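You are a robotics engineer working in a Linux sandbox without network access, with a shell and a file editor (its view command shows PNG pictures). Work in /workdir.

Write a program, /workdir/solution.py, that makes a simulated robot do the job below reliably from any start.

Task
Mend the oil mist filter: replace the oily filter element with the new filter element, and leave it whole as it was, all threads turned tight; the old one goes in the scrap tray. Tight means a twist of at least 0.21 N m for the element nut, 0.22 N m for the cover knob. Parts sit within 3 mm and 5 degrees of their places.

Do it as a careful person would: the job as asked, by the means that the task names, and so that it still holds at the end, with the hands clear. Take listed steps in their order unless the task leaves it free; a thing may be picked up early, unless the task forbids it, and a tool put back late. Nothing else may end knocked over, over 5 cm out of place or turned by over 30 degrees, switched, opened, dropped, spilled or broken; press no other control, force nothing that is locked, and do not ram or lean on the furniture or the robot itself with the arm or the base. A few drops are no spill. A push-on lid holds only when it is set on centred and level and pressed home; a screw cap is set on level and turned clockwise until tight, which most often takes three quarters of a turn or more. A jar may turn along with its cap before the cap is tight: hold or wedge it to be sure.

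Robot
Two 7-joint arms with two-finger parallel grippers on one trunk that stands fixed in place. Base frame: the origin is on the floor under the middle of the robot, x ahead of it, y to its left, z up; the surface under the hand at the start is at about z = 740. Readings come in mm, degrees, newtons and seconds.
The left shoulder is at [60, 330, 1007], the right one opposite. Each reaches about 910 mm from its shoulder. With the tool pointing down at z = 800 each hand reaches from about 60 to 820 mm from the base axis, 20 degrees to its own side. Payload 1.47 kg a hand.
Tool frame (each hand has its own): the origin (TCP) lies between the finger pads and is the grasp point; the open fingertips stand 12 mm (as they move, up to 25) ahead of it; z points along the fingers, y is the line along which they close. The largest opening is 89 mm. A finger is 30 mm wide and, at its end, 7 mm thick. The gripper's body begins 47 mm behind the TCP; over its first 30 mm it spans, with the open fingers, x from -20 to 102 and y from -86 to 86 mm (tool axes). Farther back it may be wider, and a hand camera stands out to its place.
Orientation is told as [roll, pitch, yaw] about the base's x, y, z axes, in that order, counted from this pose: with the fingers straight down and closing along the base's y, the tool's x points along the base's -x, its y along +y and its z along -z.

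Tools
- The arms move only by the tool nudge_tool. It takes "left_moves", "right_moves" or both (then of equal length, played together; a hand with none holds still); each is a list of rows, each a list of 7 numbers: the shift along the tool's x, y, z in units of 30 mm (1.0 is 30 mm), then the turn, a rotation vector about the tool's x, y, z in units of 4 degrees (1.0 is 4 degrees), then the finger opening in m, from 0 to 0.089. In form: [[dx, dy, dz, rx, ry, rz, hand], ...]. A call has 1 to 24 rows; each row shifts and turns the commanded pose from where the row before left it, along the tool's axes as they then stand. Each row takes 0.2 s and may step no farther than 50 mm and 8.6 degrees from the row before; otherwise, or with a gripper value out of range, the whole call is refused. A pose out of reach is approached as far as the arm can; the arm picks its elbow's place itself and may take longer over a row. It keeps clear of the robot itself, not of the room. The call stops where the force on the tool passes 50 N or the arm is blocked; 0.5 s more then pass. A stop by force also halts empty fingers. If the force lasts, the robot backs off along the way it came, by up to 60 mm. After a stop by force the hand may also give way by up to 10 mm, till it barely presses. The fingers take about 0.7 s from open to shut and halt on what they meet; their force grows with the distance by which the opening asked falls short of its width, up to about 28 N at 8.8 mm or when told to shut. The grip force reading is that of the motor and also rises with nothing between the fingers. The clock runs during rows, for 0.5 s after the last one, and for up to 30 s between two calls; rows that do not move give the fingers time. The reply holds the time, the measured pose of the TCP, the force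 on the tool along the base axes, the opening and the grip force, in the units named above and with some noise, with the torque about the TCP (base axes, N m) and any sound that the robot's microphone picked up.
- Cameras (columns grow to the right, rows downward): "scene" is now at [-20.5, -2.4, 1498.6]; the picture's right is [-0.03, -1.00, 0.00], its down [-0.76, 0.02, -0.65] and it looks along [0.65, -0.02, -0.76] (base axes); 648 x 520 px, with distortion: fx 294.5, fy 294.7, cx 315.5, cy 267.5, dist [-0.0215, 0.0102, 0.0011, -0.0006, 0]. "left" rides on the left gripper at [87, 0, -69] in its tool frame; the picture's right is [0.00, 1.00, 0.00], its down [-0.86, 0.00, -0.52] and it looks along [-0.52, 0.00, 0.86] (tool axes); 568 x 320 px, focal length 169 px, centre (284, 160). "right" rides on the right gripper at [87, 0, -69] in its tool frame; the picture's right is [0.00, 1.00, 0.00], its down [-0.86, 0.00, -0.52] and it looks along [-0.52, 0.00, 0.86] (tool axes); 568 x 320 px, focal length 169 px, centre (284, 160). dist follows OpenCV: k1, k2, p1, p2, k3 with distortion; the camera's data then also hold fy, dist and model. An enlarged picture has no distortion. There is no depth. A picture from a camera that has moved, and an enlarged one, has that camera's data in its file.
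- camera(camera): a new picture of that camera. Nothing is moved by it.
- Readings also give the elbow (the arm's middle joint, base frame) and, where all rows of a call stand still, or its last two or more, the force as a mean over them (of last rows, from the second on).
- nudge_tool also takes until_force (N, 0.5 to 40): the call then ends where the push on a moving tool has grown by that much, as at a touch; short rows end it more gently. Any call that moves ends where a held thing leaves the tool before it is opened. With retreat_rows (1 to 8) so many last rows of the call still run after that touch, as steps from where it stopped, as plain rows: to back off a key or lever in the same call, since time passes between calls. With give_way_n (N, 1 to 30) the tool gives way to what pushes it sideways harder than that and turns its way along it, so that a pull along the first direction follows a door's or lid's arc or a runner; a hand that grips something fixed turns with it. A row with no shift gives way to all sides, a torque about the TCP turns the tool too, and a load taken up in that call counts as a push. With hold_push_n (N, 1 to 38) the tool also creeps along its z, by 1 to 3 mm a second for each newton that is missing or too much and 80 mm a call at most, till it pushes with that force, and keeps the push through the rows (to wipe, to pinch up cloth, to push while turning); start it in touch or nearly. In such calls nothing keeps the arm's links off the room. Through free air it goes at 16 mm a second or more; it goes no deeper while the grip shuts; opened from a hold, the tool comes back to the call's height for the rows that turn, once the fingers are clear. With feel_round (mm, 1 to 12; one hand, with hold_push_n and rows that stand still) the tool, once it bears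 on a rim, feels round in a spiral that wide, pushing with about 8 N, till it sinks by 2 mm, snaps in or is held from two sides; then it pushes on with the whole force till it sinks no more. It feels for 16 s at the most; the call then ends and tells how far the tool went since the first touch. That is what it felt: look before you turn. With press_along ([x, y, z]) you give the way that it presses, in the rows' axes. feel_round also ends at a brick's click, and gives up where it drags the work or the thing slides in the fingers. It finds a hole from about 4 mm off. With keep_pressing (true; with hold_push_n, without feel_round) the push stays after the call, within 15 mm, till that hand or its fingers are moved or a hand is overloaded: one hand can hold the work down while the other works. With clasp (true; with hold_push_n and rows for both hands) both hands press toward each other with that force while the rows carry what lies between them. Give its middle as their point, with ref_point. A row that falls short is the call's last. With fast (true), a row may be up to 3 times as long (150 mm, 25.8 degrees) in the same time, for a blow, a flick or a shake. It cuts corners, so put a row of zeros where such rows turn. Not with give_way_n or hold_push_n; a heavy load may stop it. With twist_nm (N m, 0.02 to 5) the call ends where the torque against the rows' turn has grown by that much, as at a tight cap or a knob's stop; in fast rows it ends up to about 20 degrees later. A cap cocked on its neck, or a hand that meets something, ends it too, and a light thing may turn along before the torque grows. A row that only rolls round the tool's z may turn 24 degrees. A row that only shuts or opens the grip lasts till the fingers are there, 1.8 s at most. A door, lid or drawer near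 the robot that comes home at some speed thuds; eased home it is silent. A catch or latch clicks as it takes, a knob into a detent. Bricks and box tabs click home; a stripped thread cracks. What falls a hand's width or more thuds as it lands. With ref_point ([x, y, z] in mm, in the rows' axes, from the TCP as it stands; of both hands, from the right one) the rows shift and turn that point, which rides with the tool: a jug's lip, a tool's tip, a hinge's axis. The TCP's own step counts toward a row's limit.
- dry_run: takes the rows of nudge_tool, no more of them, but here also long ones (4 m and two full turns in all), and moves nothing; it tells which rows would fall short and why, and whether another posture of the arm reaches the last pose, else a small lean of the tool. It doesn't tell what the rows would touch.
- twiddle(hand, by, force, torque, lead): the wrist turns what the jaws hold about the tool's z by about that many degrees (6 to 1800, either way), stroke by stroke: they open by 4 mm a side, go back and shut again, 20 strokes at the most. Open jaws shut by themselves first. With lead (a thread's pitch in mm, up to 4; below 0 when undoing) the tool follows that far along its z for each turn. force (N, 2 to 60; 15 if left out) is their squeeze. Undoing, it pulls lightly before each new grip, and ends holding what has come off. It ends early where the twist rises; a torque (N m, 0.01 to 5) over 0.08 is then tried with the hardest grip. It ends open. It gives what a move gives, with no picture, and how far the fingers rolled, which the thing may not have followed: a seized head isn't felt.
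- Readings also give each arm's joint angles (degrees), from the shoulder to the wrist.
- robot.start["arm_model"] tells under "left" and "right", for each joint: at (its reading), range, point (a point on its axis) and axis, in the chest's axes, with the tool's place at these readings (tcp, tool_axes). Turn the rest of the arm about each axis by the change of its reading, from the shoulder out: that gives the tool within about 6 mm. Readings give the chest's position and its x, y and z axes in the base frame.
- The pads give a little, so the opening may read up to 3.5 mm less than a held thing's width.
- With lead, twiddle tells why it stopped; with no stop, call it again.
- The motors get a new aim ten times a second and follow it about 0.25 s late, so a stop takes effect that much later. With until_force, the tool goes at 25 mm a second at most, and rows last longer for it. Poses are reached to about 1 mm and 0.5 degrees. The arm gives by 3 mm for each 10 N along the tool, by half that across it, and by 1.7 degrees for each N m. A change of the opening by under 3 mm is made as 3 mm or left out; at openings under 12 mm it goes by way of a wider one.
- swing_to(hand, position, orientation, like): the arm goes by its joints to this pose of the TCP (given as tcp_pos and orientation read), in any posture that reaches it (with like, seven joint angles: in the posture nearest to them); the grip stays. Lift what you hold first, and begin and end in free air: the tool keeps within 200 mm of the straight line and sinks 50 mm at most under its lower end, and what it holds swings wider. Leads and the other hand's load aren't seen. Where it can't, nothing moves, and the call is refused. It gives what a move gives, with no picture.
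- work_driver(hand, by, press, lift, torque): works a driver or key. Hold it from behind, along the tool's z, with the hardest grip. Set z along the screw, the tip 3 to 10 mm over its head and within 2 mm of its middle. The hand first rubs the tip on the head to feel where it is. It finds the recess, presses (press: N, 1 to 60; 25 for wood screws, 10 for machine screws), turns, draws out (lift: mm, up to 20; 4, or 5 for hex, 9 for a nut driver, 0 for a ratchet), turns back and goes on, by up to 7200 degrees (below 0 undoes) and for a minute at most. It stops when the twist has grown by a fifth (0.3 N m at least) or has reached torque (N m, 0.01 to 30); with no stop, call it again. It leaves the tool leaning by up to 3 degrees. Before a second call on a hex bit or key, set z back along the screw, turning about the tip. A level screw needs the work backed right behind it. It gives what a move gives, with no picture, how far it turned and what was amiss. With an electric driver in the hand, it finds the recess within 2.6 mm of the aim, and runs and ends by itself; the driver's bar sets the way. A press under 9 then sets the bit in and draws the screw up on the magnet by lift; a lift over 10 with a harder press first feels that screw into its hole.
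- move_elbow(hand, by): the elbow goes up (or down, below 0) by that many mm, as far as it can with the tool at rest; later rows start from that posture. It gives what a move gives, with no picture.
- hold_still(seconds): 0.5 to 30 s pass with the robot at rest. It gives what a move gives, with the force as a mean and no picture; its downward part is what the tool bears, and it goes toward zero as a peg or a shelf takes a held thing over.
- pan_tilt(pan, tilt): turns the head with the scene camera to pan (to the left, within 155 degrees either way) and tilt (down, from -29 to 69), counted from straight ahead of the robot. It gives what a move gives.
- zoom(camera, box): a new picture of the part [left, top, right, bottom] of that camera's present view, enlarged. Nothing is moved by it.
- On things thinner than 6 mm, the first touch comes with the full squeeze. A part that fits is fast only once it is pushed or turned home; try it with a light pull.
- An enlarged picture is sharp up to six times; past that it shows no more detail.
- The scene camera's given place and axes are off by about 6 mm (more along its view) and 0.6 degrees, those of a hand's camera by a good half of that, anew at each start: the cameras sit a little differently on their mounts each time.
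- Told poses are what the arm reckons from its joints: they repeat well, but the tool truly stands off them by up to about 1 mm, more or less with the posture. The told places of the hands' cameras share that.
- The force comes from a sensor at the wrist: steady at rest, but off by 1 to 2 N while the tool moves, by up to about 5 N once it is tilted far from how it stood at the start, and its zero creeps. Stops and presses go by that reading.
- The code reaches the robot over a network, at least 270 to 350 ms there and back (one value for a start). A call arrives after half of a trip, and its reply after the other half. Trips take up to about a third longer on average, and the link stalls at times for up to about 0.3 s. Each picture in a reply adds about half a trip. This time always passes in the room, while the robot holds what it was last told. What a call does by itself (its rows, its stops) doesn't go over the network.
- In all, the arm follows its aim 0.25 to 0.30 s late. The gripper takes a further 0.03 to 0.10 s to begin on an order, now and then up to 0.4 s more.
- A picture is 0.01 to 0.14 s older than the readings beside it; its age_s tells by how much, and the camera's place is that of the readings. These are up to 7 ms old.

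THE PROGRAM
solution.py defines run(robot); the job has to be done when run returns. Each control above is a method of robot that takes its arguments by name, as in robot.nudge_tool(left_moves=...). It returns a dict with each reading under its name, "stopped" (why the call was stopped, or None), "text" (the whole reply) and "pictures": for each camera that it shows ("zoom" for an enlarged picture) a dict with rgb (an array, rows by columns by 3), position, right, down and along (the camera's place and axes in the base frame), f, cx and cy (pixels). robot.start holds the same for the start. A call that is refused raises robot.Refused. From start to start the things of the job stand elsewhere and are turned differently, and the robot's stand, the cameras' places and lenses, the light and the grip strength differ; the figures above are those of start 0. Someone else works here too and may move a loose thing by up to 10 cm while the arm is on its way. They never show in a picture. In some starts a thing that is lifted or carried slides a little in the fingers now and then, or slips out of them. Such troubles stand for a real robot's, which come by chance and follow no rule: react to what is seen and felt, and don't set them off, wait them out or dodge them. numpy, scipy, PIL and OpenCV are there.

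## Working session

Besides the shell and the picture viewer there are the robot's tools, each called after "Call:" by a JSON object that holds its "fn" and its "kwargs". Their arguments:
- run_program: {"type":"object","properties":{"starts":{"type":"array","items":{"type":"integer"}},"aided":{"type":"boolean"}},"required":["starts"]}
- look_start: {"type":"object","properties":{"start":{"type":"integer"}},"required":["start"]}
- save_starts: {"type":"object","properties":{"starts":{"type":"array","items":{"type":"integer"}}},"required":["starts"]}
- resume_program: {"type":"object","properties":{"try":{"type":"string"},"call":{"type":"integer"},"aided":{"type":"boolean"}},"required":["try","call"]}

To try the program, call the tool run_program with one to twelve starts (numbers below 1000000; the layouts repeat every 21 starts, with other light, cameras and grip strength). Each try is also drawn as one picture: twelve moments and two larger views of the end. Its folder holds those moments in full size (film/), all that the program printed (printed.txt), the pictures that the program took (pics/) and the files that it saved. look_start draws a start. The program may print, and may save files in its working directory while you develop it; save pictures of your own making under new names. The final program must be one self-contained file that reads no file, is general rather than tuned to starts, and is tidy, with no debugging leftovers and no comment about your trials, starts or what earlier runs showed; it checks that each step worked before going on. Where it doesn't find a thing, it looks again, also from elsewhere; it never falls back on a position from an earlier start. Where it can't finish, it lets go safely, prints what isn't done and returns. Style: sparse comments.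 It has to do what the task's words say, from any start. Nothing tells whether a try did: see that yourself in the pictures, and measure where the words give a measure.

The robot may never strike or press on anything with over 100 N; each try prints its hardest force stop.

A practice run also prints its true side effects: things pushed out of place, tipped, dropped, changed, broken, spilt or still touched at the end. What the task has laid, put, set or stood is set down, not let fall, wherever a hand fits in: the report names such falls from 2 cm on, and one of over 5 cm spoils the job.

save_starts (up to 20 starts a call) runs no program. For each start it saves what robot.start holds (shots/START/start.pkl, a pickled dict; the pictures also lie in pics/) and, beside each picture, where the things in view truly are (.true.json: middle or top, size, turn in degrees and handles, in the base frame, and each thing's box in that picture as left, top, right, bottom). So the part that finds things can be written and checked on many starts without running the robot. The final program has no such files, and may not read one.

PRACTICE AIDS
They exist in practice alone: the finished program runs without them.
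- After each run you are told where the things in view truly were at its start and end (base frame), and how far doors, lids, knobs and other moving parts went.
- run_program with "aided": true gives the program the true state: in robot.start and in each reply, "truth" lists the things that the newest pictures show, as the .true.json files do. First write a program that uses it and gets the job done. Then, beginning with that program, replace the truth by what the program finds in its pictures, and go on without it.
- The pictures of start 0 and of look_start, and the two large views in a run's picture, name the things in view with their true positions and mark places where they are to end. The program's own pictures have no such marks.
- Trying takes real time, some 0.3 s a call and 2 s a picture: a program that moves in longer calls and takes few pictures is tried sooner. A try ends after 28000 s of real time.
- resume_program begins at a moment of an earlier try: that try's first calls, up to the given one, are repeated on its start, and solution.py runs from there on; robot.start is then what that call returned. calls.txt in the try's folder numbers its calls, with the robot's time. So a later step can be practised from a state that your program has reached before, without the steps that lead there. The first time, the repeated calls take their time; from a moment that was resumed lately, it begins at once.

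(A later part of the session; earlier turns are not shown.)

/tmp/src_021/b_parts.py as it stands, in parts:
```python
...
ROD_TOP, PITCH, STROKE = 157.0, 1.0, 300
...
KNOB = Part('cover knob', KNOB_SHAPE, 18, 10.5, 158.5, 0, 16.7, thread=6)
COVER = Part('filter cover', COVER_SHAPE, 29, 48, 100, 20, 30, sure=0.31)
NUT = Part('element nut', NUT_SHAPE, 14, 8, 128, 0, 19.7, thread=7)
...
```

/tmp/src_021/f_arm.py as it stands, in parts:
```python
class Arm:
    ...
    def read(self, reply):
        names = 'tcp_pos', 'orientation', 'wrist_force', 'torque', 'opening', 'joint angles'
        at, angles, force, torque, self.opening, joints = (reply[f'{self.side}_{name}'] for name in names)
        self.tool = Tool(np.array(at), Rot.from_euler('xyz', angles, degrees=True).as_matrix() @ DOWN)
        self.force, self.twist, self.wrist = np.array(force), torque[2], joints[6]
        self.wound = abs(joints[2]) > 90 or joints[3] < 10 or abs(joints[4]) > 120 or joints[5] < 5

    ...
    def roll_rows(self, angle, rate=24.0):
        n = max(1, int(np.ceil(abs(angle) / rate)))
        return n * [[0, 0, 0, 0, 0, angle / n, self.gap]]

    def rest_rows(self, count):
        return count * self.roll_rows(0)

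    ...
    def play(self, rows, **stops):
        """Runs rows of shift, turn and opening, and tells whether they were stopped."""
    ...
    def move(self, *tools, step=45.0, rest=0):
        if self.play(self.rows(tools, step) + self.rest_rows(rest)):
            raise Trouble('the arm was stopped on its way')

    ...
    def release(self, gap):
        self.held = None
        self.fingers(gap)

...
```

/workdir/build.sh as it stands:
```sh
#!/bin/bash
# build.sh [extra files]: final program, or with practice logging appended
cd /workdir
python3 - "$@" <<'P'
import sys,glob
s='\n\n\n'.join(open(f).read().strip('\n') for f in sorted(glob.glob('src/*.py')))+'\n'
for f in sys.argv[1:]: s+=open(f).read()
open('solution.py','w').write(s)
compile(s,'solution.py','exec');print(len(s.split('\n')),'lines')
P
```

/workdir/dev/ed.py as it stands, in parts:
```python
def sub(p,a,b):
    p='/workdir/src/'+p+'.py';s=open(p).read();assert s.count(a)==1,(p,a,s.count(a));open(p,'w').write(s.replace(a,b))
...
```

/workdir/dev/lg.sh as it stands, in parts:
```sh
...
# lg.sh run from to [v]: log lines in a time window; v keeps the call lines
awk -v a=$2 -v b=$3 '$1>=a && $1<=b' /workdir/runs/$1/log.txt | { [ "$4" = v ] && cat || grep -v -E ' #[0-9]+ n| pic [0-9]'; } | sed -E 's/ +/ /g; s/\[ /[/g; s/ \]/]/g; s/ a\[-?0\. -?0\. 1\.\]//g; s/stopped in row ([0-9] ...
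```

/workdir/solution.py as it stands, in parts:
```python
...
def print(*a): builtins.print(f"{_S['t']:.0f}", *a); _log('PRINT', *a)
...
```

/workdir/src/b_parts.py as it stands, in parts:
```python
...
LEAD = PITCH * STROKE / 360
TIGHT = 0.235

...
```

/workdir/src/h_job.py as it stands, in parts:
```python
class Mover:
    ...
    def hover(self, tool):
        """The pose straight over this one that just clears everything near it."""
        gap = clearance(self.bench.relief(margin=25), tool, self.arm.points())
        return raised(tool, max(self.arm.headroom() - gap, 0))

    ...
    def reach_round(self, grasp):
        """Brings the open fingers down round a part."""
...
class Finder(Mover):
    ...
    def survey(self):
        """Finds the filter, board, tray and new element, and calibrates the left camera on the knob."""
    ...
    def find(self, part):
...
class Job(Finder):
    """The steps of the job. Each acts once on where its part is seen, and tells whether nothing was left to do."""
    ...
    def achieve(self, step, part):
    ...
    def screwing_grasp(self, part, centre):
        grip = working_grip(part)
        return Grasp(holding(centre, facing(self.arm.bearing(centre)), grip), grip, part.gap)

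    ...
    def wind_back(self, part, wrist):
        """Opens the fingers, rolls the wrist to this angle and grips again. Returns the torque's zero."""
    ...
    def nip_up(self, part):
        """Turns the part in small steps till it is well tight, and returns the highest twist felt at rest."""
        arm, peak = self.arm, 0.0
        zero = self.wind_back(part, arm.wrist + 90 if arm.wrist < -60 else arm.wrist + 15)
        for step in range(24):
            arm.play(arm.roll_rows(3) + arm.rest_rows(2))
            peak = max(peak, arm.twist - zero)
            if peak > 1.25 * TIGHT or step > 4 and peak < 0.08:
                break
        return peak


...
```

```bash
cd /workdir && awk '/> put_on_rod element nut/{s=1} /> achieve.*filter cover/{if(s)exit} s' runs/029_start3064/log.txt | grep -v -E ' pic |score|unwind' | sed -E 's/ +/ /g; s/\[ /[/g; s/ \]/]/g; s/q \[.*, (-?[0-9]+)\]/q7 \1/; s/ a\[-?0\. -?0\. 1\.\]//g; s/stopped in row ([0-9]+) \(left hand\): the/STOP\1/; s/force on the tool changed.*/uf/' | cut -c1-140 | grep -v -E ' n1 | n1[34] ' | head -70
```

```text
 554.0 > put_on_rod element nut
 554.0 > locate_filter 
 557.5 #279 n12 [566.2, 156.2, 955.0] [0.1, -0.1, 160.8] f [0.2 0.2 -0.4] tq 0.01 op 27.6 q7 5
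 557.5 < locate_filter -> . [639.37 130.32 749.82] TRUE [640.0, 130.0, 828.0]
 562.9 #281 n19 [639.0, 130.9, 954.8] [-0.2, -0.1, -59.4] f [-0.1 -0.1 -0.2] tq 0.01 op 27.6 q7 142
 562.9 = measure_grip -> None grip[-0.82 0. 20.68] p-0.0 world P[639.1 130.2 934.6] TRUE [639.0, 132.0, 936.0] yaw16.0 tilt2 @562.9
 562.9 > insert T[638.9 131. 905.5] b121 t-0 6
 565.1 #283 n3 [639.2, 131.0, 955.9] [-0.2, -0.1, -59.4] f [-0.2 -0. -0.4] tq 0.02 op 27.6 q7 142
 565.1 = settle T[638.9 131. 955.7] b121 t-0 -> None at [639.2 131. 955.9] f[-0.2 -0. -0.4]
 568.4 #284 n12 [638.7, 130.3, 918.7] [-0.3, -0.1, -59.4] f [1.1 -1. -0.9] tq 0.01 op 27.6 q7 142 STOP12 uf
 570.0 #285 n3 [639.0, 130.7, 912.9] [-0.1, -0.3, -59.4] f [2.6 -2.5 -0.9] tq 0.02 op 27.6 q7 142
 570.0 = feel 911.50 -> False at [639. 130.7 912.9] f[2.6 -2.5 -0.9]
 571.4 #286 n3 [639.0, 130.4, 912.6] [-0.2, 0.1, -58.9] f [2.4 -2.6 0.6] tq 0.01 op 27.6 q7 142
 572.9 #287 n3 [639.1, 130.5, 911.6] [-0.2, 0.0, -59.0] f [2.3 -3.2 0.8] tq 0.01 op 27.6 q7 142
 574.6 #288 n3 [639.0, 130.7, 911.1] [0.2, -0.3, -59.0] f [2.1 -3.3 0.1] tq 0.01 op 27.6 q7 142
 574.6 = settle T[638.9 131. 911.5] b121 t-0 -> None at [639. 130.7 911.1] f[2.1 -3.3 0.1]
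 576.6 #289 n8 [639.7, 130.1, 906.0] [0.4, -0.7, -59.0] f [1.1 -2.1 -0.4] tq 0.02 op 27.6 q7 142 STOP6 uf
 578.2 #290 n6 [639.4, 131.3, 906.8] [0.4, -0.3, -59.0] f [2.4 -2.8 -0.2] tq 0.01 op 27.6 q7 142 STOP4 uf
 578.2 = feel 895.50 -> True at [639.4 131.3 906.8] f[2.4 -2.8 -0.2]
 578.2 < insert -> True
 578.2 > catch_thread 
 583.9 #291 n24 [639.2, 131.4, 903.7] [0.1, -0.1, 117.1] f [0.9 -1.8 -4.1] tq 0.01 op 27.6 q7 -31
 587.4 #292 n12 [640.4, 130.9, 903.2] [0.0, -0.3, 21.1] f [6.1 -3.4 -7.2] tq 0.05 op 27.6 q7 -120
 588.9 #293 n3 [640.2, 130.9, 903.3] [0.0, -0.3, 21.1] f [6.1 -4. -8.6] tq 0.04 op 27.6 q7 -120
 590.6 #294 n4 [638.9, 130.8, 903.8] [-0.1, -0.2, 20.9] f [5.7 -4.3 -13.5] tq -0.02 op 27.6 q7 -120
 591.6 = comes_free -> False
 591.6 < catch_thread -> True
 595.1 #297 n2 [637.4, 131.6, 952.0] [0.0, -0.2, 20.9] f [0.1 -0.1 0.3] tq 0.01 op 43.6 q7 -122
 595.1 < put_on_rod -> True TRUE [639.0, 132.0, 936.0] yaw16.0 tilt2 @562.9
 595.1 > find element nut
 595.1 > confirm element nut P[639.4 130.3 884.]
 595.1 > locate_filter 
 599.8 #298 n19 [566.3, 156.6, 951.2] [-0.2, 0.0, 161.1] f [0. 0. 0.4] tq 0.0 op 43.6 q7 7
 599.8 < locate_filter -> . [639.03 130.35 749.82] TRUE [639.0, 130.0, 828.0]
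 599.8 < confirm -> P[639. 130.4 884.] TRUE [639.0, 130.0, 885.0] yaw97.0 tilt0 @599.8
 599.8 < find -> P[639. 130.4 884.] TRUE [639.0, 130.0, 885.0] yaw97.0 tilt0 @599.8
 599.8 > tighten element nut
 599.8 > reach_round G(T[639. 130.4 897.5] b-19 t0 [-0. -0. 19.7] p0 gap44)
 602.3 #300 n4 [638.7, 132.2, 950.6] [-0.2, 0.0, 160.9] f [0. -0.2 0.4] tq 0.01 op 43.6 q7 10
 606.0 = feel 897.52 -> False at [638.7 132.7 898.1] f[0.1 -0.2 0.5]
 607.5 #302 n3 [638.4, 130.6, 897.5] [-0.2, 0.0, 161.0] f [0.3 -0.2 0.5] tq 0.0 op 43.6 q7 11
 607.5 = settle T[639. 130.4 897.5] b-19 t0 0.70 -> None at [638.4 130.6 897.5] f[0.3 -0.2 0.5]
 610.0 #303 n7 [639.1, 130.5, 897.7] [-0.1, -0.1, -60.1] f [-0.1 -0.5 0.] tq 0.02 op 37.6 q7 141
 617.8 #305 n24 [639.4, 130.5, 896.4] [0.0, 0.0, -0.1] f [3.7 -2.1 -2.] tq -0.02 op 27.6 q7 -138
 630.8 #308 n24 [639.4, 130.3, 896.0] [0.1, 0.0, -12.0] f [0.2 -0.6 -1.9] tq 0.0 op 27.6 q7 -149
 643.2 #311 n24 [639.1, 130.4, 896.1] [0.0, 0.2, -12.7] f [0. -0.6 -1.7] tq -0.02 op 27.6 q7 -150
 654.8 #314 n24 [638.7, 130.5, 897.5] [0.0, 0.1, -13.0] f [-0.5 -0.3 0.3] tq 0.01 op 27.2 q7 -150
 665.7 #317 n24 [639.1, 130.4, 896.2] [0.0, 0.0, -12.6] f [2.4 -1.3 0.6] tq 0.03 op 27.6 q7 -150
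 676.9 #320 n24 [639.4, 130.5, 896.3] [-0.1, -0.1, -12.8] f [3.3 -1.4 0.3] tq 0.04 op 27.6 q7 -150
 687.0 #323 n24 [638.7, 130.5, 896.2] [-0.2, -0.1, 44.3] f [0.2 -0.3 0.2] tq -0.13 op 27.6 q7 -97 STOP21 torque grew by the amount asked; th
 687.0 > nip_up element nut
 689.2 #324 n5 [639.0, 130.4, 896.6] [-0.2, 0.1, 134.8] f [0.3 -0.5 0.2] tq 0.02 op 37.6 q7 -13
 692.0 #326 n3 [639.1, 130.3, 896.7] [-0.4, 0.4, 132.3] f [2.8 -0.8 0.4] tq 0.17 op 27.6 q7 -15
 693.5 #327 n3 [639.0, 130.4, 896.7] [-0.4, 0.4, 129.2] f [0.1 0.1 0.8] tq 0.2 op 27.2 q7 -18
 695.0 #328 n3 [639.0, 130.5, 896.7] [-0.3, 0.4, 126.3] f [-0.4 -0.2 0.5] tq 0.23 op 27.6 q7 -21
 696.4 #329 n3 [638.9, 130.6, 896.7] [-0.3, 0.4, 123.1] f [-0.3 -0.2 0.4] tq 0.26 op 27.6 q7 -24
 698.0 #330 n3 [638.9, 130.6, 896.7] [-0.3, 0.4, 120.2] f [-0.1 0. 0.5] tq 0.28 op 27.6 q7 -27
 699.5 #331 n3 [638.8, 130.6, 896.6] [-0.5, 0.2, 117.1] f [-0. 1.1 0.5] tq 0.12 op 28.0 q7 -29
 700.9 #332 n3 [639.0, 130.3, 896.6] [-0.4, 0.2, 113.9] f [0.6 0.5 0.6] tq 0.16 op 28.0 q7 -32
 702.4 #333 n3 [638.9, 130.4, 896.6] [-0.4, 0.2, 111.0] f [-0.1 -0.3 0.6] tq 0.14 op 28.0 q7 -35
 703.9 #334 n3 [638.9, 130.5, 896.5] [-0.5, 0.3, 107.9] f [-0.2 -0.1 0.4] tq 0.11 op 27.6 q7 -38
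 705.3 #335 n3 [638.9, 130.4, 896.4] [-0.5, 0.3, 104.9] f [0. -0.2 0.4] tq 0.14 op 27.6 q7 -41
 706.8 #336 n3 [638.9, 130.4, 896.4] [-0.4, 0.3, 102.0] f [-0.1 -0.3 0.6] tq 0.07 op 27.2 q7 -44
 708.4 #337 n3 [639.0, 130.5, 896.2] [-0.2, 0.1, 99.0] f [-0. -0.5 0.3] tq 0.14 op 27.6 q7 -46
 709.9 #338 n3 [639.0, 130.9, 896.1] [-0.1, 0.1, 96.0] f [-0.2 -0.2 0.3] tq 0.18 op 27.6 q7 -49
 712.2 #339 n3 [638.9, 130.8, 895.8] [-0.4, 0.1, 93.0] f [0.9 -0. 0.1] tq 0.15 op 28.0 q7 -52
 713.7 #340 n3 [639.0, 131.1, 895.8] [-0.3, 0.1, 90.0] f [-0. 0.8 -2.4] tq 0.2 op 28.0 q7 -55
 715.2 #341 n3 [639.0, 130.4, 895.8] [-0.2, 0.0, 87.1] f [-0. 0.8 -3.1] tq 0.18 op 28.0 q7 -58
 716.7 #342 n3 [639.0, 130.1, 895.8] [-0.2, 0.0, 83.8] f [0.1 -0.6 -3.1] tq 0.12 op 27.6 q7 -60
 718.1 #343 n3 [638.9, 130.0, 895.9] [-0.2, 0.0, 81.2] f [-0.5 -0.6 -3.1] tq 0.16 op 27.6 q7 -63
```

```bash
cd /workdir && ./build.sh && rm -rf /tmp/src_final && cp -r src /tmp/src_final && cp solution.py /tmp/solution_final.py && md5sum solution.py && grep -n -E "open\(|pickle|truth|time\.|#" solution.py; awk 'length>120' solution.py | wc -l; tail -22 solution.py; python3 -c "
print([(s,s%21) for s in range(42001,42025)])"
```

```text
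1575 lines
30b3a6427e550c0e9454a6b6dec6546a  solution.py
71:# The elevations of the eye from which a circle on a turned part can be seen.
75:# Bounds of log brightness, log red/green and log blue/green, all against the grey board.
0
            if peak > 1.25 * TIGHT or step > 4 and peak < 0.08:
                break
        return peak


def run(robot):
    job = Job(robot)
    steps = [(f'take off the {part.name}', job.remove, part) for part in (KNOB, COVER, NUT, DISC)]
    steps += [(f'put the {OLD.name} in the scrap tray', job.scrap, OLD)]
    steps += [(f'fit the {part.name}', job.fit, part) for part in (NEW, DISC, NUT, COVER, KNOB)]
    try:
        job.survey()
        while steps:
            job.achieve(*steps[0][1:])
            steps.pop(0)
        twists = ', '.join(f'{part.name} {twist:.2f} N m' for part, twist in job.twists.items())
        print(f'The filter is mended. Tightened: {twists}.')
    except (Trouble, robot.Refused) as trouble:
        print(f'Stopped: {trouble}. Not done: ' + '; '.join(step[0] for step in steps) + '.')
        job.let_go()
    with suppress(Trouble, robot.Refused):
        job.arm.retire()
[(42001, 1), (42002, 2), (42003, 3), (42004, 4), (42005, 5), (42006, 6), (42007, 7), (42008, 8), (42009, 9), (42010, 10), (42011, 11), (42012, 12), (42013, 13), (42014, 14), (42015, 15), (42016, 16), (42017, 17), (42018, 18), (42019, 19), (42020, 20), (42021, 0), (42022, 1), (42023, 2), (42024, 3)]
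```

Call:
{"fn": "run_program", "kwargs": {"starts": [42001,42002,42003,42004,42005,42006,42008,42009,42010,42011,42012,42013]}}

```text
start 42001: the program ran to its end; ended at 884 s after 423 calls; force stops 0; side effects: none; picture: runs/030_start42001/film.png
truly, at the start (base frame, mm): new filter element middle [732.0, 23.0, 780.0], turned -171.0 degrees; pressure disc middle [590.0, 180.0, 866.0], turned -90.0 degrees; filter cover middle [590.0, 180.0, 850.0], turned -90.0 degrees; element nut middle [590.0, 180.0, 878.0], turned -90.0 degrees; cover knob middle [590.0, 180.0, 908.0], turned -90.0 degrees; oily filter element middle [590.0, 180.0, 832.0], turned -90.0 degrees; scrap top [535.0, -90.0, 754.0], turned -90.0 degrees; scrap tray middle [535.0, -90.0, 767.0], turned -90.0 degrees
truly, at the end (base frame, mm): new filter element middle [590.0, 180.0, 832.0], turned -163.0 degrees; pressure disc middle [590.0, 181.0, 866.0], turned -90.0 degrees; filter cover middle [589.0, 180.0, 850.0], turned -91.0 degrees; element nut middle [590.0, 181.0, 878.0], turned 25.0 degrees; cover knob middle [590.0, 181.0, 908.0], turned 110.0 degrees; oily filter element middle [536.0, -89.0, 784.0], turned -130.0 degrees; scrap top [535.0, -90.0, 754.0], turned -90.0 degrees
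The filter is mended. Tightened: element nut 0.30 N m, cover knob 0.37 N m.

start 42002: the program ran to its end; ended at 908 s after 432 calls; force stops 0; side effects: none; picture: runs/030_start42002/film.png
truly, at the start (base frame, mm): new filter element middle [765.0, -29.0, 780.0], turned 76.0 degrees; pressure disc middle [640.0, 130.0, 866.0], turned -90.0 degrees; filter cover middle [640.0, 130.0, 850.0], turned -90.0 degrees; element nut middle [640.0, 130.0, 878.0], turned -90.0 degrees; cover knob middle [640.0, 130.0, 908.0], turned -90.0 degrees; oily filter element middle [640.0, 130.0, 832.0], turned -90.0 degrees; scrap top [585.0, -140.0, 754.0], turned -90.0 degrees; mist filter housing middle [640.0, 130.0, 828.0], turned -90.0 degrees; scrap tray middle [585.0, -140.0, 767.0], turned -90.0 degrees
truly, at the end (base frame, mm): new filter element middle [640.0, 130.0, 832.0], turned 56.0 degrees; pressure disc middle [640.0, 130.0, 866.0], turned -88.0 degrees; filter cover middle [639.0, 130.0, 850.0], turned -90.0 degrees; element nut middle [640.0, 130.0, 878.0], turned -50.0 degrees; cover knob middle [640.0, 130.0, 908.0], turned 88.0 degrees; oily filter element middle [585.0, -139.0, 784.0], turned -52.0 degrees; scrap top [585.0, -140.0, 754.0], turned -90.0 degrees
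The filter is mended. Tightened: element nut 0.27 N m, cover knob 0.69 N m.

start 42003: the program ran to its end; ended at 950 s after 478 calls; force stops 0; side effects: none; picture: runs/030_start42003/film.png
truly, at the start (base frame, mm): new filter element middle [731.0, -13.0, 780.0], turned 150.0 degrees; pressure disc middle [590.0, 180.0, 866.0], turned -90.0 degrees; filter cover middle [590.0, 180.0, 850.0], turned -90.0 degrees; element nut middle [590.0, 180.0, 878.0], turned -90.0 degrees; cover knob middle [590.0, 180.0, 908.0], turned -90.0 degrees; oily filter element middle [590.0, 180.0, 832.0], turned -90.0 degrees; scrap top [535.0, -90.0, 754.0], turned -90.0 degrees; mist filter housing middle [590.0, 180.0, 828.0], turned -90.0 degrees
truly, at the end (base frame, mm): new filter element middle [590.0, 181.0, 832.0], turned 157.0 degrees; pressure disc middle [589.0, 181.0, 866.0], turned -91.0 degrees; filter cover middle [589.0, 181.0, 850.0], turned -93.0 degrees; element nut middle [590.0, 181.0, 878.0], turned -6.0 degrees; cover knob middle [590.0, 181.0, 908.0], turned 108.0 degrees; oily filter element middle [535.0, -89.0, 784.0], turned -130.0 degrees; scrap top [535.0, -90.0, 754.0], turned -90.0 degrees
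pressure disc: it slipped out of the fingers
element nut: it slipped out of the fingers
The filter is mended. Tightened: element nut 0.24 N m, cover knob 0.34 N m.

start 42004: the program ran to its end; ended at 873 s after 412 calls; force stops 0; side effects: none; picture: runs/030_start42004/film.png
truly, at the start (base frame, mm): new filter element middle [808.0, -9.0, 780.0], turned 155.0 degrees; pressure disc middle [690.0, 130.0, 866.0], turned -90.0 degrees; filter cover middle [690.0, 130.0, 850.0], turned -90.0 degrees; element nut middle [690.0, 130.0, 878.0], turned -90.0 degrees; cover knob middle [690.0, 130.0, 908.0], turned -90.0 degrees; oily filter element middle [690.0, 130.0, 832.0], turned -90.0 degrees; scrap top [635.0, -140.0, 754.0], turned -90.0 degrees; scrap tray middle [635.0, -140.0, 767.0], turned -90.0 degrees
truly, at the end (base frame, mm): new filter element middle [690.0, 131.0, 832.0], turned 141.0 degrees; pressure disc middle [690.0, 130.0, 866.0], turned -90.0 degrees; filter cover middle [689.0, 130.0, 850.0], turned -90.0 degrees; element nut middle [690.0, 130.0, 878.0], turned -6.0 degrees; cover knob middle [690.0, 130.0, 908.0], turned 99.0 degrees; oily filter element middle [635.0, -139.0, 784.0], turned -141.0 degrees; scrap top [635.0, -140.0, 754.0], turned -90.0 degrees
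The filter is mended. Tightened: element nut 0.34 N m, cover knob 0.32 N m.

start 42005: the program ran to its end; ended at 1002 s after 482 calls; force stops 0; side effects: none; picture: runs/030_start42005/film.png
truly, at the start (base frame, mm): new filter element middle [691.0, 147.0, 780.0], turned -95.0 degrees; pressure disc middle [590.0, 180.0, 866.0], turned -90.0 degrees; filter cover middle [590.0, 180.0, 850.0], turned -90.0 degrees; element nut middle [590.0, 180.0, 878.0], turned -90.0 degrees; cover knob middle [590.0, 180.0, 908.0], turned -90.0 degrees; oily filter element middle [590.0, 180.0, 832.0], turned -90.0 degrees; scrap top [535.0, -90.0, 754.0], turned -90.0 degrees; scrap tray middle [535.0, -90.0, 767.0], turned -90.0 degrees; mist filter housing middle [590.0, 180.0, 828.0], turned -90.0 degrees
truly, at the end (base frame, mm): new filter element middle [588.0, 180.0, 832.0], turned -95.0 degrees; pressure disc middle [588.0, 180.0, 866.0], turned -90.0 degrees; filter cover middle [588.0, 181.0, 850.0], turned -89.0 degrees; element nut middle [589.0, 180.0, 878.0], turned -151.0 degrees; cover knob middle [589.0, 180.0, 908.0], turned 96.0 degrees; oily filter element middle [534.0, -90.0, 784.0], turned -130.0 degrees; scrap top [535.0, -90.0, 754.0], turned -90.0 degrees
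element nut: it slipped out of the fingers
element nut: it slipped out of the fingers
The filter is mended. Tightened: element nut 0.32 N m, cover knob 0.54 N m.

start 42006: the program ran to its end; ended at 924 s after 432 calls; force stops 0; side effects: none; picture: runs/030_start42006/film.png
truly, at the start (base frame, mm): new filter element middle [679.0, 34.0, 780.0], turned -26.0 degrees; pressure disc middle [590.0, 180.0, 866.0], turned -90.0 degrees; filter cover middle [590.0, 180.0, 850.0], turned -90.0 degrees; element nut middle [590.0, 180.0, 878.0], turned -90.0 degrees; cover knob middle [590.0, 180.0, 908.0], turned -90.0 degrees; oily filter element middle [590.0, 180.0, 832.0], turned -90.0 degrees; scrap top [535.0, -90.0, 754.0], turned -90.0 degrees; scrap tray middle [535.0, -90.0, 767.0], turned -90.0 degrees
truly, at the end (base frame, mm): new filter element middle [589.0, 181.0, 832.0], turned -17.0 degrees; pressure disc middle [590.0, 182.0, 866.0], turned -90.0 degrees; filter cover middle [589.0, 181.0, 850.0], turned -91.0 degrees; element nut middle [589.0, 181.0, 878.0], turned 139.0 degrees; cover knob middle [589.0, 181.0, 908.0], turned 102.0 degrees; oily filter element middle [536.0, -88.0, 784.0], turned 170.0 degrees; scrap top [535.0, -89.0, 754.0], turned -90.0 degrees
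The filter is mended. Tightened: element nut 0.29 N m, cover knob 0.37 N m.

start 42008: the program ran to its end; ended at 906 s after 421 calls; force stops 0; side effects: none; picture: runs/030_start42008/film.png
truly, at the start (base frame, mm): new filter element middle [815.0, -27.0, 780.0], turned 41.0 degrees; pressure disc middle [690.0, 180.0, 866.0], turned -90.0 degrees; filter cover middle [690.0, 180.0, 850.0], turned -90.0 degrees; element nut middle [690.0, 180.0, 878.0], turned -90.0 degrees; cover knob middle [690.0, 180.0, 908.0], turned -90.0 degrees; oily filter element middle [690.0, 180.0, 832.0], turned -90.0 degrees; scrap top [646.0, 16.0, 754.0], turned 25.0 degrees
truly, at the end (base frame, mm): new filter element middle [690.0, 180.0, 832.0], turned 68.0 degrees; pressure disc middle [690.0, 181.0, 866.0], turned -93.0 degrees; filter cover middle [689.0, 180.0, 850.0], turned -90.0 degrees; element nut middle [689.0, 180.0, 878.0], turned -1.0 degrees; cover knob middle [689.0, 180.0, 908.0], turned 93.0 degrees; oily filter element middle [646.0, 18.0, 784.0], turned -108.0 degrees; scrap top [646.0, 16.0, 754.0], turned 25.0 degrees
The filter is mended. Tightened: element nut 0.30 N m, cover knob 0.38 N m.

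start 42009: the program ran to its end; ended at 900 s after 428 calls; force stops 0; side effects: none; picture: runs/030_start42009/film.png
truly, at the start (base frame, mm): new filter element middle [725.0, -49.0, 780.0], turned 8.0 degrees; pressure disc middle [590.0, 80.0, 866.0], turned -90.0 degrees; filter cover middle [590.0, 80.0, 850.0], turned -90.0 degrees; element nut middle [590.0, 80.0, 878.0], turned -90.0 degrees; cover knob middle [590.0, 80.0, 908.0], turned -90.0 degrees; oily filter element middle [590.0, 80.0, 832.0], turned -90.0 degrees; scrap top [544.0, -102.0, 754.0], turned -176.0 degrees; mist filter housing middle [590.0, 80.0, 828.0], turned -90.0 degrees; mist filter kit board middle [620.0, 80.0, 749.0], turned -90.0 degrees
truly, at the end (base frame, mm): new filter element middle [589.0, 81.0, 832.0], turned -18.0 degrees; pressure disc middle [589.0, 81.0, 866.0], turned -90.0 degrees; filter cover middle [589.0, 81.0, 850.0], turned -91.0 degrees; element nut middle [590.0, 81.0, 878.0], turned 31.0 degrees; cover knob middle [590.0, 81.0, 908.0], turned 109.0 degrees; oily filter element middle [543.0, -101.0, 784.0], turned 179.0 degrees; scrap top [544.0, -102.0, 754.0], turned -176.0 degrees
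The filter is mended. Tightened: element nut 0.28 N m, cover knob 0.33 N m.

start 42010: the program ran to its end; ended at 902 s after 418 calls; force stops 0; side effects: none; picture: runs/030_start42010/film.png
truly, at the start (base frame, mm): new filter element middle [691.0, -56.0, 780.0], turned -114.0 degrees; pressure disc middle [690.0, 80.0, 866.0], turned -90.0 degrees; filter cover middle [690.0, 80.0, 850.0], turned -90.0 degrees; element nut middle [690.0, 80.0, 878.0], turned -90.0 degrees; cover knob middle [690.0, 80.0, 908.0], turned -90.0 degrees; oily filter element middle [690.0, 80.0, 832.0], turned -90.0 degrees; scrap top [635.0, -190.0, 754.0], turned -90.0 degrees; scrap tray middle [635.0, -190.0, 767.0], turned -90.0 degrees
truly, at the end (base frame, mm): new filter element middle [689.0, 81.0, 832.0], turned -104.0 degrees; pressure disc middle [689.0, 82.0, 866.0], turned -89.0 degrees; filter cover middle [689.0, 81.0, 850.0], turned -90.0 degrees; element nut middle [690.0, 81.0, 878.0], turned -78.0 degrees; cover knob middle [690.0, 81.0, 908.0], turned 109.0 degrees; oily filter element middle [634.0, -189.0, 784.0], turned -140.0 degrees; scrap top [635.0, -190.0, 754.0], turned -90.0 degrees
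The filter is mended. Tightened: element nut 0.31 N m, cover knob 0.30 N m.

start 42011: the program ran to its end; ended at 872 s after 417 calls; force stops 0; side effects: none; picture: runs/030_start42011/film.png
truly, at the start (base frame, mm): new filter element middle [777.0, -41.0, 780.0], turned 18.0 degrees; pressure disc middle [640.0, 130.0, 866.0], turned -90.0 degrees; filter cover middle [640.0, 130.0, 850.0], turned -90.0 degrees; element nut middle [640.0, 130.0, 878.0], turned -90.0 degrees; cover knob middle [640.0, 130.0, 908.0], turned -90.0 degrees; oily filter element middle [640.0, 130.0, 832.0], turned -90.0 degrees; scrap top [585.0, -140.0, 754.0], turned -90.0 degrees; scrap tray middle [585.0, -140.0, 767.0], turned -90.0 degrees
truly, at the end (base frame, mm): new filter element middle [640.0, 130.0, 832.0], turned -2.0 degrees; pressure disc middle [640.0, 131.0, 866.0], turned -90.0 degrees; filter cover middle [639.0, 130.0, 850.0], turned -90.0 degrees; element nut middle [640.0, 130.0, 878.0], turned 14.0 degrees; cover knob middle [640.0, 130.0, 908.0], turned 103.0 degrees; oily filter element middle [587.0, -137.0, 784.0], turned -53.0 degrees; scrap top [585.0, -140.0, 754.0], turned -90.0 degrees
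The filter is mended. Tightened: element nut 0.30 N m, cover knob 0.40 N m.

start 42012: the program ran to its end; ended at 899 s after 425 calls; force stops 0; side effects: none; picture: runs/030_start42012/film.png
truly, at the start (base frame, mm): new filter element middle [776.0, -28.0, 780.0], turned 13.0 degrees; pressure disc middle [640.0, 130.0, 866.0], turned -90.0 degrees; filter cover middle [640.0, 130.0, 850.0], turned -90.0 degrees; element nut middle [640.0, 130.0, 878.0], turned -90.0 degrees; cover knob middle [640.0, 130.0, 908.0], turned -90.0 degrees; oily filter element middle [640.0, 130.0, 832.0], turned -90.0 degrees; scrap top [585.0, -140.0, 754.0], turned -90.0 degrees; mist filter housing middle [640.0, 130.0, 828.0], turned -90.0 degrees
truly, at the end (base frame, mm): new filter element middle [639.0, 131.0, 832.0], turned -6.0 degrees; pressure disc middle [639.0, 130.0, 866.0], turned -90.0 degrees; filter cover middle [638.0, 130.0, 850.0], turned -91.0 degrees; element nut middle [639.0, 131.0, 878.0], turned 158.0 degrees; cover knob middle [639.0, 131.0, 908.0], turned 107.0 degrees; oily filter element middle [585.0, -138.0, 784.0], turned -53.0 degrees; scrap top [585.0, -140.0, 754.0], turned -90.0 degrees
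The filter is mended. Tightened: element nut 0.29 N m, cover knob 0.32 N m.

start 42013: the program ran to its end; ended at 903 s after 429 calls; force stops 0; side effects: none; picture: runs/030_start42013/film.png
truly, at the start (base frame, mm): new filter element middle [845.0, 8.0, 780.0], turned 107.0 degrees; pressure disc middle [690.0, 180.0, 866.0], turned -90.0 degrees; filter cover middle [690.0, 180.0, 850.0], turned -90.0 degrees; element nut middle [690.0, 180.0, 878.0], turned -90.0 degrees; cover knob middle [690.0, 180.0, 908.0], turned -90.0 degrees; oily filter element middle [690.0, 180.0, 832.0], turned -90.0 degrees; scrap top [635.0, -90.0, 754.0], turned -90.0 degrees; scrap tray middle [635.0, -90.0, 767.0], turned -90.0 degrees
truly, at the end (base frame, mm): new filter element middle [689.0, 180.0, 832.0], turned 86.0 degrees; pressure disc middle [689.0, 180.0, 866.0], turned -91.0 degrees; filter cover middle [689.0, 180.0, 850.0], turned -93.0 degrees; element nut middle [689.0, 180.0, 878.0], turned -2.0 degrees; cover knob middle [689.0, 180.0, 908.0], turned 102.0 degrees; oily filter element middle [637.0, -90.0, 784.0], turned -113.0 degrees; scrap top [635.0, -90.0, 754.0], turned -90.0 degrees
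The filter is mended. Tightened: element nut 0.25 N m, cover knob 0.34 N m.
```

```bash
cd /workdir; cat > dev/nip2.py <<'P'


def _exp(robot):
    job = Job(robot); job.survey(); out = open('exp.txt', 'w')
    def trials(part):
        pose = job.find(part); arm = job.arm
        job.reach_round(job.screwing_grasp(part, pose.centre))
        def yaw():
            t = {o['name']: o['yaw'] for o in robot.camera(camera='left')['truth']}
            return t.get(part.name)
        for k, T in enumerate((0.26, 0.30, 0.34, 0.26, 0.30, 0.34)):
            job.wind_back(part, -60 - 7 * k)
            arm.play(arm.roll_rows(-150) + arm.rest_rows(1)); y0 = yaw()
            job.wind_back(part, 150 - 5 * k)
            s1 = arm.play(arm.roll_rows(STROKE, 12.5), twist_nm=0.15); y1 = yaw()
            zero = job.wind_back(part, arm.wrist + 90 if arm.wrist < -60 else arm.wrist + 15); w = arm.wrist
            s2 = arm.play(arm.roll_rows(72, 3), twist_nm=T); tq = arm.twist - zero
            builtins.print(part.name, T, y0, int(s1), y1, int(s2), round(w - arm.wrist), f'{tq:.2f}', yaw(), file=out, flush=True)
        arm.release(part.gap); arm.move(job.hover(arm.aim))
    trials(KNOB)
    for part in (KNOB, COVER): job.achieve(job.remove, part)
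    trials(NUT)
_run = _exp
P
./build.sh dev/wrap.py dev/nip2.py
```

```text
1679 lines
```

Call:
{"fn": "run_program", "kwargs": {"starts": [42002,42003,42013,42004,3097,2112], "aided": true}}

```text
start 42002: the program ran to its end; ended at 460 s after 254 calls; force stops 0; side effects: none; picture: runs/031_start42002/film.png
truly, at the start (base frame, mm): new filter element middle [765.0, -29.0, 780.0], turned 76.0 degrees; pressure disc middle [640.0, 130.0, 866.0], turned -90.0 degrees; filter cover middle [640.0, 130.0, 850.0], turned -90.0 degrees; element nut middle [640.0, 130.0, 878.0], turned -90.0 degrees; cover knob middle [640.0, 130.0, 908.0], turned -90.0 degrees; oily filter element middle [640.0, 130.0, 832.0], turned -90.0 degrees; scrap top [585.0, -140.0, 754.0], turned -90.0 degrees; mist filter housing middle [640.0, 130.0, 828.0], turned -90.0 degrees; scrap tray middle [585.0, -140.0, 767.0], turned -90.0 degrees
truly, at the end (base frame, mm): new filter element middle [765.0, -29.0, 780.0], turned 76.0 degrees; pressure disc middle [640.0, 130.0, 866.0], turned -90.0 degrees; filter cover middle [561.0, -1.0, 798.0], turned -104.0 degrees; element nut middle [640.0, 130.0, 878.0], turned -82.0 degrees; cover knob middle [580.0, 259.0, 760.0], turned -13.0 degrees; oily filter element middle [640.0, 130.0, 832.0], turned -90.0 degrees; scrap top [585.0, -140.0, 754.0], turned -90.0 degrees; mist filter housing middle [640.0, 130.0, 828.0], turned -90.0 degrees; mist filter kit board middle [670.0, 130.0, 749.0], turned -90.0 degrees; mist filter leaflet middle [940.0, 130.0, 873.0], turned -90.0 degrees; scrap tray middle [585.0, -140.0, 767.0], turned -90.0 degrees

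start 42003: the program ran to its end; ended at 444 s after 255 calls; force stops 0; side effects: none; picture: runs/031_start42003/film.png
truly, at the start (base frame, mm): new filter element middle [731.0, -13.0, 780.0], turned 150.0 degrees; pressure disc middle [590.0, 180.0, 866.0], turned -90.0 degrees; filter cover middle [590.0, 180.0, 850.0], turned -90.0 degrees; element nut middle [590.0, 180.0, 878.0], turned -90.0 degrees; cover knob middle [590.0, 180.0, 908.0], turned -90.0 degrees; oily filter element middle [590.0, 180.0, 832.0], turned -90.0 degrees; scrap top [535.0, -90.0, 754.0], turned -90.0 degrees; mist filter housing middle [590.0, 180.0, 828.0], turned -90.0 degrees
truly, at the end (base frame, mm): new filter element middle [731.0, -13.0, 780.0], turned 150.0 degrees; pressure disc middle [590.0, 180.0, 866.0], turned -90.0 degrees; filter cover middle [661.0, 300.0, 798.0], turned -76.0 degrees; element nut middle [590.0, 180.0, 878.0], turned -82.0 degrees; cover knob middle [582.0, 40.0, 760.0], turned -20.0 degrees; oily filter element middle [590.0, 180.0, 832.0], turned -90.0 degrees; scrap top [535.0, -90.0, 754.0], turned -90.0 degrees; mist filter housing middle [590.0, 180.0, 828.0], turned -90.0 degrees; mist filter kit board middle [620.0, 180.0, 749.0], turned -90.0 degrees; mist filter leaflet middle [890.0, 180.0, 873.0], turned -90.0 degrees; scrap tray middle [535.0, -90.0, 767.0], turned -90.0 degrees

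start 42013: the program ran to its end; ended at 454 s after 253 calls; force stops 0; side effects: none; picture: runs/031_start42013/film.png
truly, at the start (base frame, mm): new filter element middle [845.0, 8.0, 780.0], turned 107.0 degrees; pressure disc middle [690.0, 180.0, 866.0], turned -90.0 degrees; filter cover middle [690.0, 180.0, 850.0], turned -90.0 degrees; element nut middle [690.0, 180.0, 878.0], turned -90.0 degrees; cover knob middle [690.0, 180.0, 908.0], turned -90.0 degrees; oily filter element middle [690.0, 180.0, 832.0], turned -90.0 degrees; scrap top [635.0, -90.0, 754.0], turned -90.0 degrees; scrap tray middle [635.0, -90.0, 767.0], turned -90.0 degrees
truly, at the end (base frame, mm): new filter element middle [845.0, 8.0, 780.0], turned 107.0 degrees; pressure disc middle [690.0, 180.0, 866.0], turned -90.0 degrees; filter cover middle [641.0, 419.0, 798.0], turned -90.0 degrees; element nut middle [690.0, 180.0, 878.0], turned -82.0 degrees; cover knob middle [659.0, 319.0, 760.0], turned -7.0 degrees; oily filter element middle [690.0, 180.0, 832.0], turned -90.0 degrees; scrap top [635.0, -90.0, 754.0], turned -90.0 degrees; mist filter housing middle [690.0, 180.0, 828.0], turned -90.0 degrees; mist filter kit board middle [720.0, 180.0, 749.0], turned -90.0 degrees; mist filter leaflet middle [990.0, 180.0, 873.0], turned -90.0 degrees; scrap tray middle [635.0, -90.0, 767.0], turned -90.0 degrees

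start 42004: the program ran to its end; ended at 448 s after 253 calls; force stops 0; side effects: none; picture: runs/031_start42004/film.png
truly, at the start (base frame, mm): new filter element middle [808.0, -9.0, 780.0], turned 155.0 degrees; pressure disc middle [690.0, 130.0, 866.0], turned -90.0 degrees; filter cover middle [690.0, 130.0, 850.0], turned -90.0 degrees; element nut middle [690.0, 130.0, 878.0], turned -90.0 degrees; cover knob middle [690.0, 130.0, 908.0], turned -90.0 degrees; oily filter element middle [690.0, 130.0, 832.0], turned -90.0 degrees; scrap top [635.0, -140.0, 754.0], turned -90.0 degrees; scrap tray middle [635.0, -140.0, 767.0], turned -90.0 degrees
truly, at the end (base frame, mm): new filter element middle [808.0, -9.0, 780.0], turned 155.0 degrees; pressure disc middle [690.0, 130.0, 866.0], turned -90.0 degrees; filter cover middle [659.0, 360.0, 798.0], turned -69.0 degrees; element nut middle [690.0, 130.0, 878.0], turned -82.0 degrees; cover knob middle [618.0, 259.0, 760.0], turned -6.0 degrees; oily filter element middle [690.0, 130.0, 832.0], turned -90.0 degrees; scrap top [635.0, -140.0, 754.0], turned -90.0 degrees; mist filter housing middle [690.0, 130.0, 828.0], turned -90.0 degrees; mist filter kit board middle [720.0, 130.0, 749.0], turned -90.0 degrees; mist filter leaflet middle [990.0, 130.0, 873.0], turned -90.0 degrees; scrap tray middle [635.0, -140.0, 767.0], turned -90.0 degrees

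start 3097: the program ran to its end; ended at 490 s after 258 calls; force stops 0; side effects: none; picture: runs/031_start3097/film.png
truly, at the start (base frame, mm): new filter element middle [691.0, -56.0, 780.0], turned -114.0 degrees; pressure disc middle [690.0, 80.0, 866.0], turned -90.0 degrees; filter cover middle [690.0, 80.0, 850.0], turned -90.0 degrees; element nut middle [690.0, 80.0, 878.0], turned -90.0 degrees; cover knob middle [690.0, 80.0, 908.0], turned -90.0 degrees; oily filter element middle [690.0, 80.0, 832.0], turned -90.0 degrees; scrap top [635.0, -190.0, 754.0], turned -90.0 degrees
truly, at the end (base frame, mm): new filter element middle [691.0, -56.0, 780.0], turned -114.0 degrees; pressure disc middle [691.0, 81.0, 866.0], turned -91.0 degrees; filter cover middle [658.0, 320.0, 798.0], turned -77.0 degrees; element nut middle [690.0, 81.0, 878.0], turned -89.0 degrees; cover knob middle [639.0, 220.0, 760.0], turned -16.0 degrees; oily filter element middle [691.0, 81.0, 832.0], turned -91.0 degrees; scrap top [635.0, -190.0, 754.0], turned -90.0 degrees; mist filter housing middle [690.0, 81.0, 828.0], turned -89.0 degrees; mist filter kit board middle [720.0, 80.0, 749.0], turned -90.0 degrees; mist filter leaflet middle [990.0, 80.0, 873.0], turned -90.0 degrees; scrap tray middle [635.0, -190.0, 767.0], turned -90.0 degrees

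start 2112: the program ran to its end; ended at 460 s after 253 calls; force stops 0; side effects: none; picture: runs/031_start2112/film.png
truly, at the start (base frame, mm): new filter element middle [776.0, -28.0, 780.0], turned 13.0 degrees; pressure disc middle [640.0, 130.0, 866.0], turned -90.0 degrees; filter cover middle [640.0, 130.0, 850.0], turned -90.0 degrees; element nut middle [640.0, 130.0, 878.0], turned -90.0 degrees; cover knob middle [640.0, 130.0, 908.0], turned -90.0 degrees; oily filter element middle [640.0, 130.0, 832.0], turned -90.0 degrees; scrap top [585.0, -140.0, 754.0], turned -90.0 degrees; mist filter housing middle [640.0, 130.0, 828.0], turned -90.0 degrees; scrap tray middle [585.0, -140.0, 767.0], turned -90.0 degrees
truly, at the end (base frame, mm): new filter element middle [776.0, -28.0, 780.0], turned 13.0 degrees; pressure disc middle [640.0, 130.0, 866.0], turned -90.0 degrees; filter cover middle [561.0, -1.0, 798.0], turned -108.0 degrees; element nut middle [640.0, 130.0, 878.0], turned -82.0 degrees; cover knob middle [580.0, 260.0, 760.0], turned -12.0 degrees; oily filter element middle [640.0, 130.0, 832.0], turned -90.0 degrees; scrap top [585.0, -140.0, 754.0], turned -90.0 degrees; mist filter housing middle [640.0, 130.0, 828.0], turned -90.0 degrees; mist filter kit board middle [670.0, 130.0, 749.0], turned -90.0 degrees; mist filter leaflet middle [940.0, 130.0, 873.0], turned -90.0 degrees; scrap tray middle [585.0, -140.0, 767.0], turned -90.0 degrees
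```

```bash
cd /workdir; python3 - <<'P'
import glob,collections
D=collections.defaultdict(list)
for f in sorted(glob.glob('runs/031_*/exp.txt')):
    for l in open(f):
        _,n,T,y0,s1,y1,s2,a,tq,y=l.split()
        D[n,T].append(f"{y1[:-2]}>{y[:-2]}{'' if s2=='1' else '!'}({a},{tq[2:]})"+('' if s1=='1' else '?'))
for k in sorted(D): print(*k,*D[k])
P
```

```text
knob 0.26 -100>-104(4,.24) -97>-104(6,.17) -97>-104(7,.07) -95>-102(7,.30) -96>-103(7,.23) -97>-110(12,.09) -94>-104(10,.22) -94>-104(10,.20) -97>-105(8,.14) -96>-105(8,.21) -98>-103(6,.23) -93>-103(10,.25)
knob 0.3 -94>-106(12,.24) -92>-106(14,01) -97>-106(9,.24) -89>-106(17,.03) -100>-106(7,.27) -92>-106(14,.02) -96>-108(12,.28) -96>-105(10,05) -95>-106(11,.05) -95>-105(10,.25) -95>-106(11,.23) -90>-104(14,.39)
knob 0.34 -96>-113(17,.19) -89>-110(20,.20) -97>-109(13,.28) -91>-108(17,.14) -96>-113(17,.30) -93>-110(16,.30) -96>-110(13,.14) -92>-103(11,06) -95>-110(15,.19) -93>-101(8,.22) -96>-110(14,.30) -82>-103(20,.17)
nut 0.26 -88>-88(2,.16) -80>-82(1,.15) -87>-87(2,.19) -78>-80(2,.20) -81>-81(2,.17) -79>-82(1,.20) -88>-88(2,.20) -79>-80(1,.15) -79>-79(1,.16) -79>-81(2,.19) -73>-78(4,.18) -79>-81(1,.24)
nut 0.3 -70>-80(14,.14) -77>-82(3,.21) -79>-80(16,.16) -71>-79(25,.15) -70>-79(14,.17) -76>-81(4,.17) -79>-80(13,.16) -78>-82(3,.18) -66>-80(14,.18) -80>-82(2,.22) -68>-80(13,.19) -79>-81(3,.21)
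nut 0.34 -81>-83(2,.13) -65>-82(34,.15) -79>-81(17,.15) -65>-89(43,.08) -78>-82(4,.14) -73>-82(26,.04) -81>-83(3,.11) -74>-82(26,.13) -79>-83(5,.14) -67>-82(34,.16) -77>-82(6,.13) -74>-82(7,.04)
```

```bash
cd /workdir && python3 - <<'P'
exec(open('/workdir/dev/ed.py').read())
sub('b_parts', "TIGHT = 0.235", "TIGHT, TIGHTEST = 0.235, 0.45")
sub('h_job', "and returns the highest twist felt at rest.", "and returns the highest twist felt.")
sub('h_job', """            arm.play(arm.roll_rows(3) + arm.rest_rows(2))
""", """            if arm.play(arm.roll_rows(3) + arm.rest_rows(2), twist_nm=TIGHTEST - max(arm.twist - zero, 0)):
                return TIGHTEST
""")
P
./build.sh dev/wrap.py; sed -n '/def nip_up/,/return peak/p' src/h_job.py; python3 -c "
print([(s,s%21) for s in (42014,42015,42016,42017,42018,42019,42020,42021)])"
```

```text
1657 lines
    def nip_up(self, part):
        """Turns the part in small steps till it is well tight, and returns the highest twist felt."""
        arm, peak = self.arm, 0.0
        zero = self.wind_back(part, arm.wrist + 90 if arm.wrist < -60 else arm.wrist + 15)
        for step in range(24):
            if arm.play(arm.roll_rows(3) + arm.rest_rows(2), twist_nm=TIGHTEST - max(arm.twist - zero, 0)):
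                return TIGHTEST
            peak = max(peak, arm.twist - zero)
            if peak > 1.25 * TIGHT or step > 4 and peak < 0.08:
                break
        return peak
[(42014, 14), (42015, 15), (42016, 16), (42017, 17), (42018, 18), (42019, 19), (42020, 20), (42021, 0)]
```

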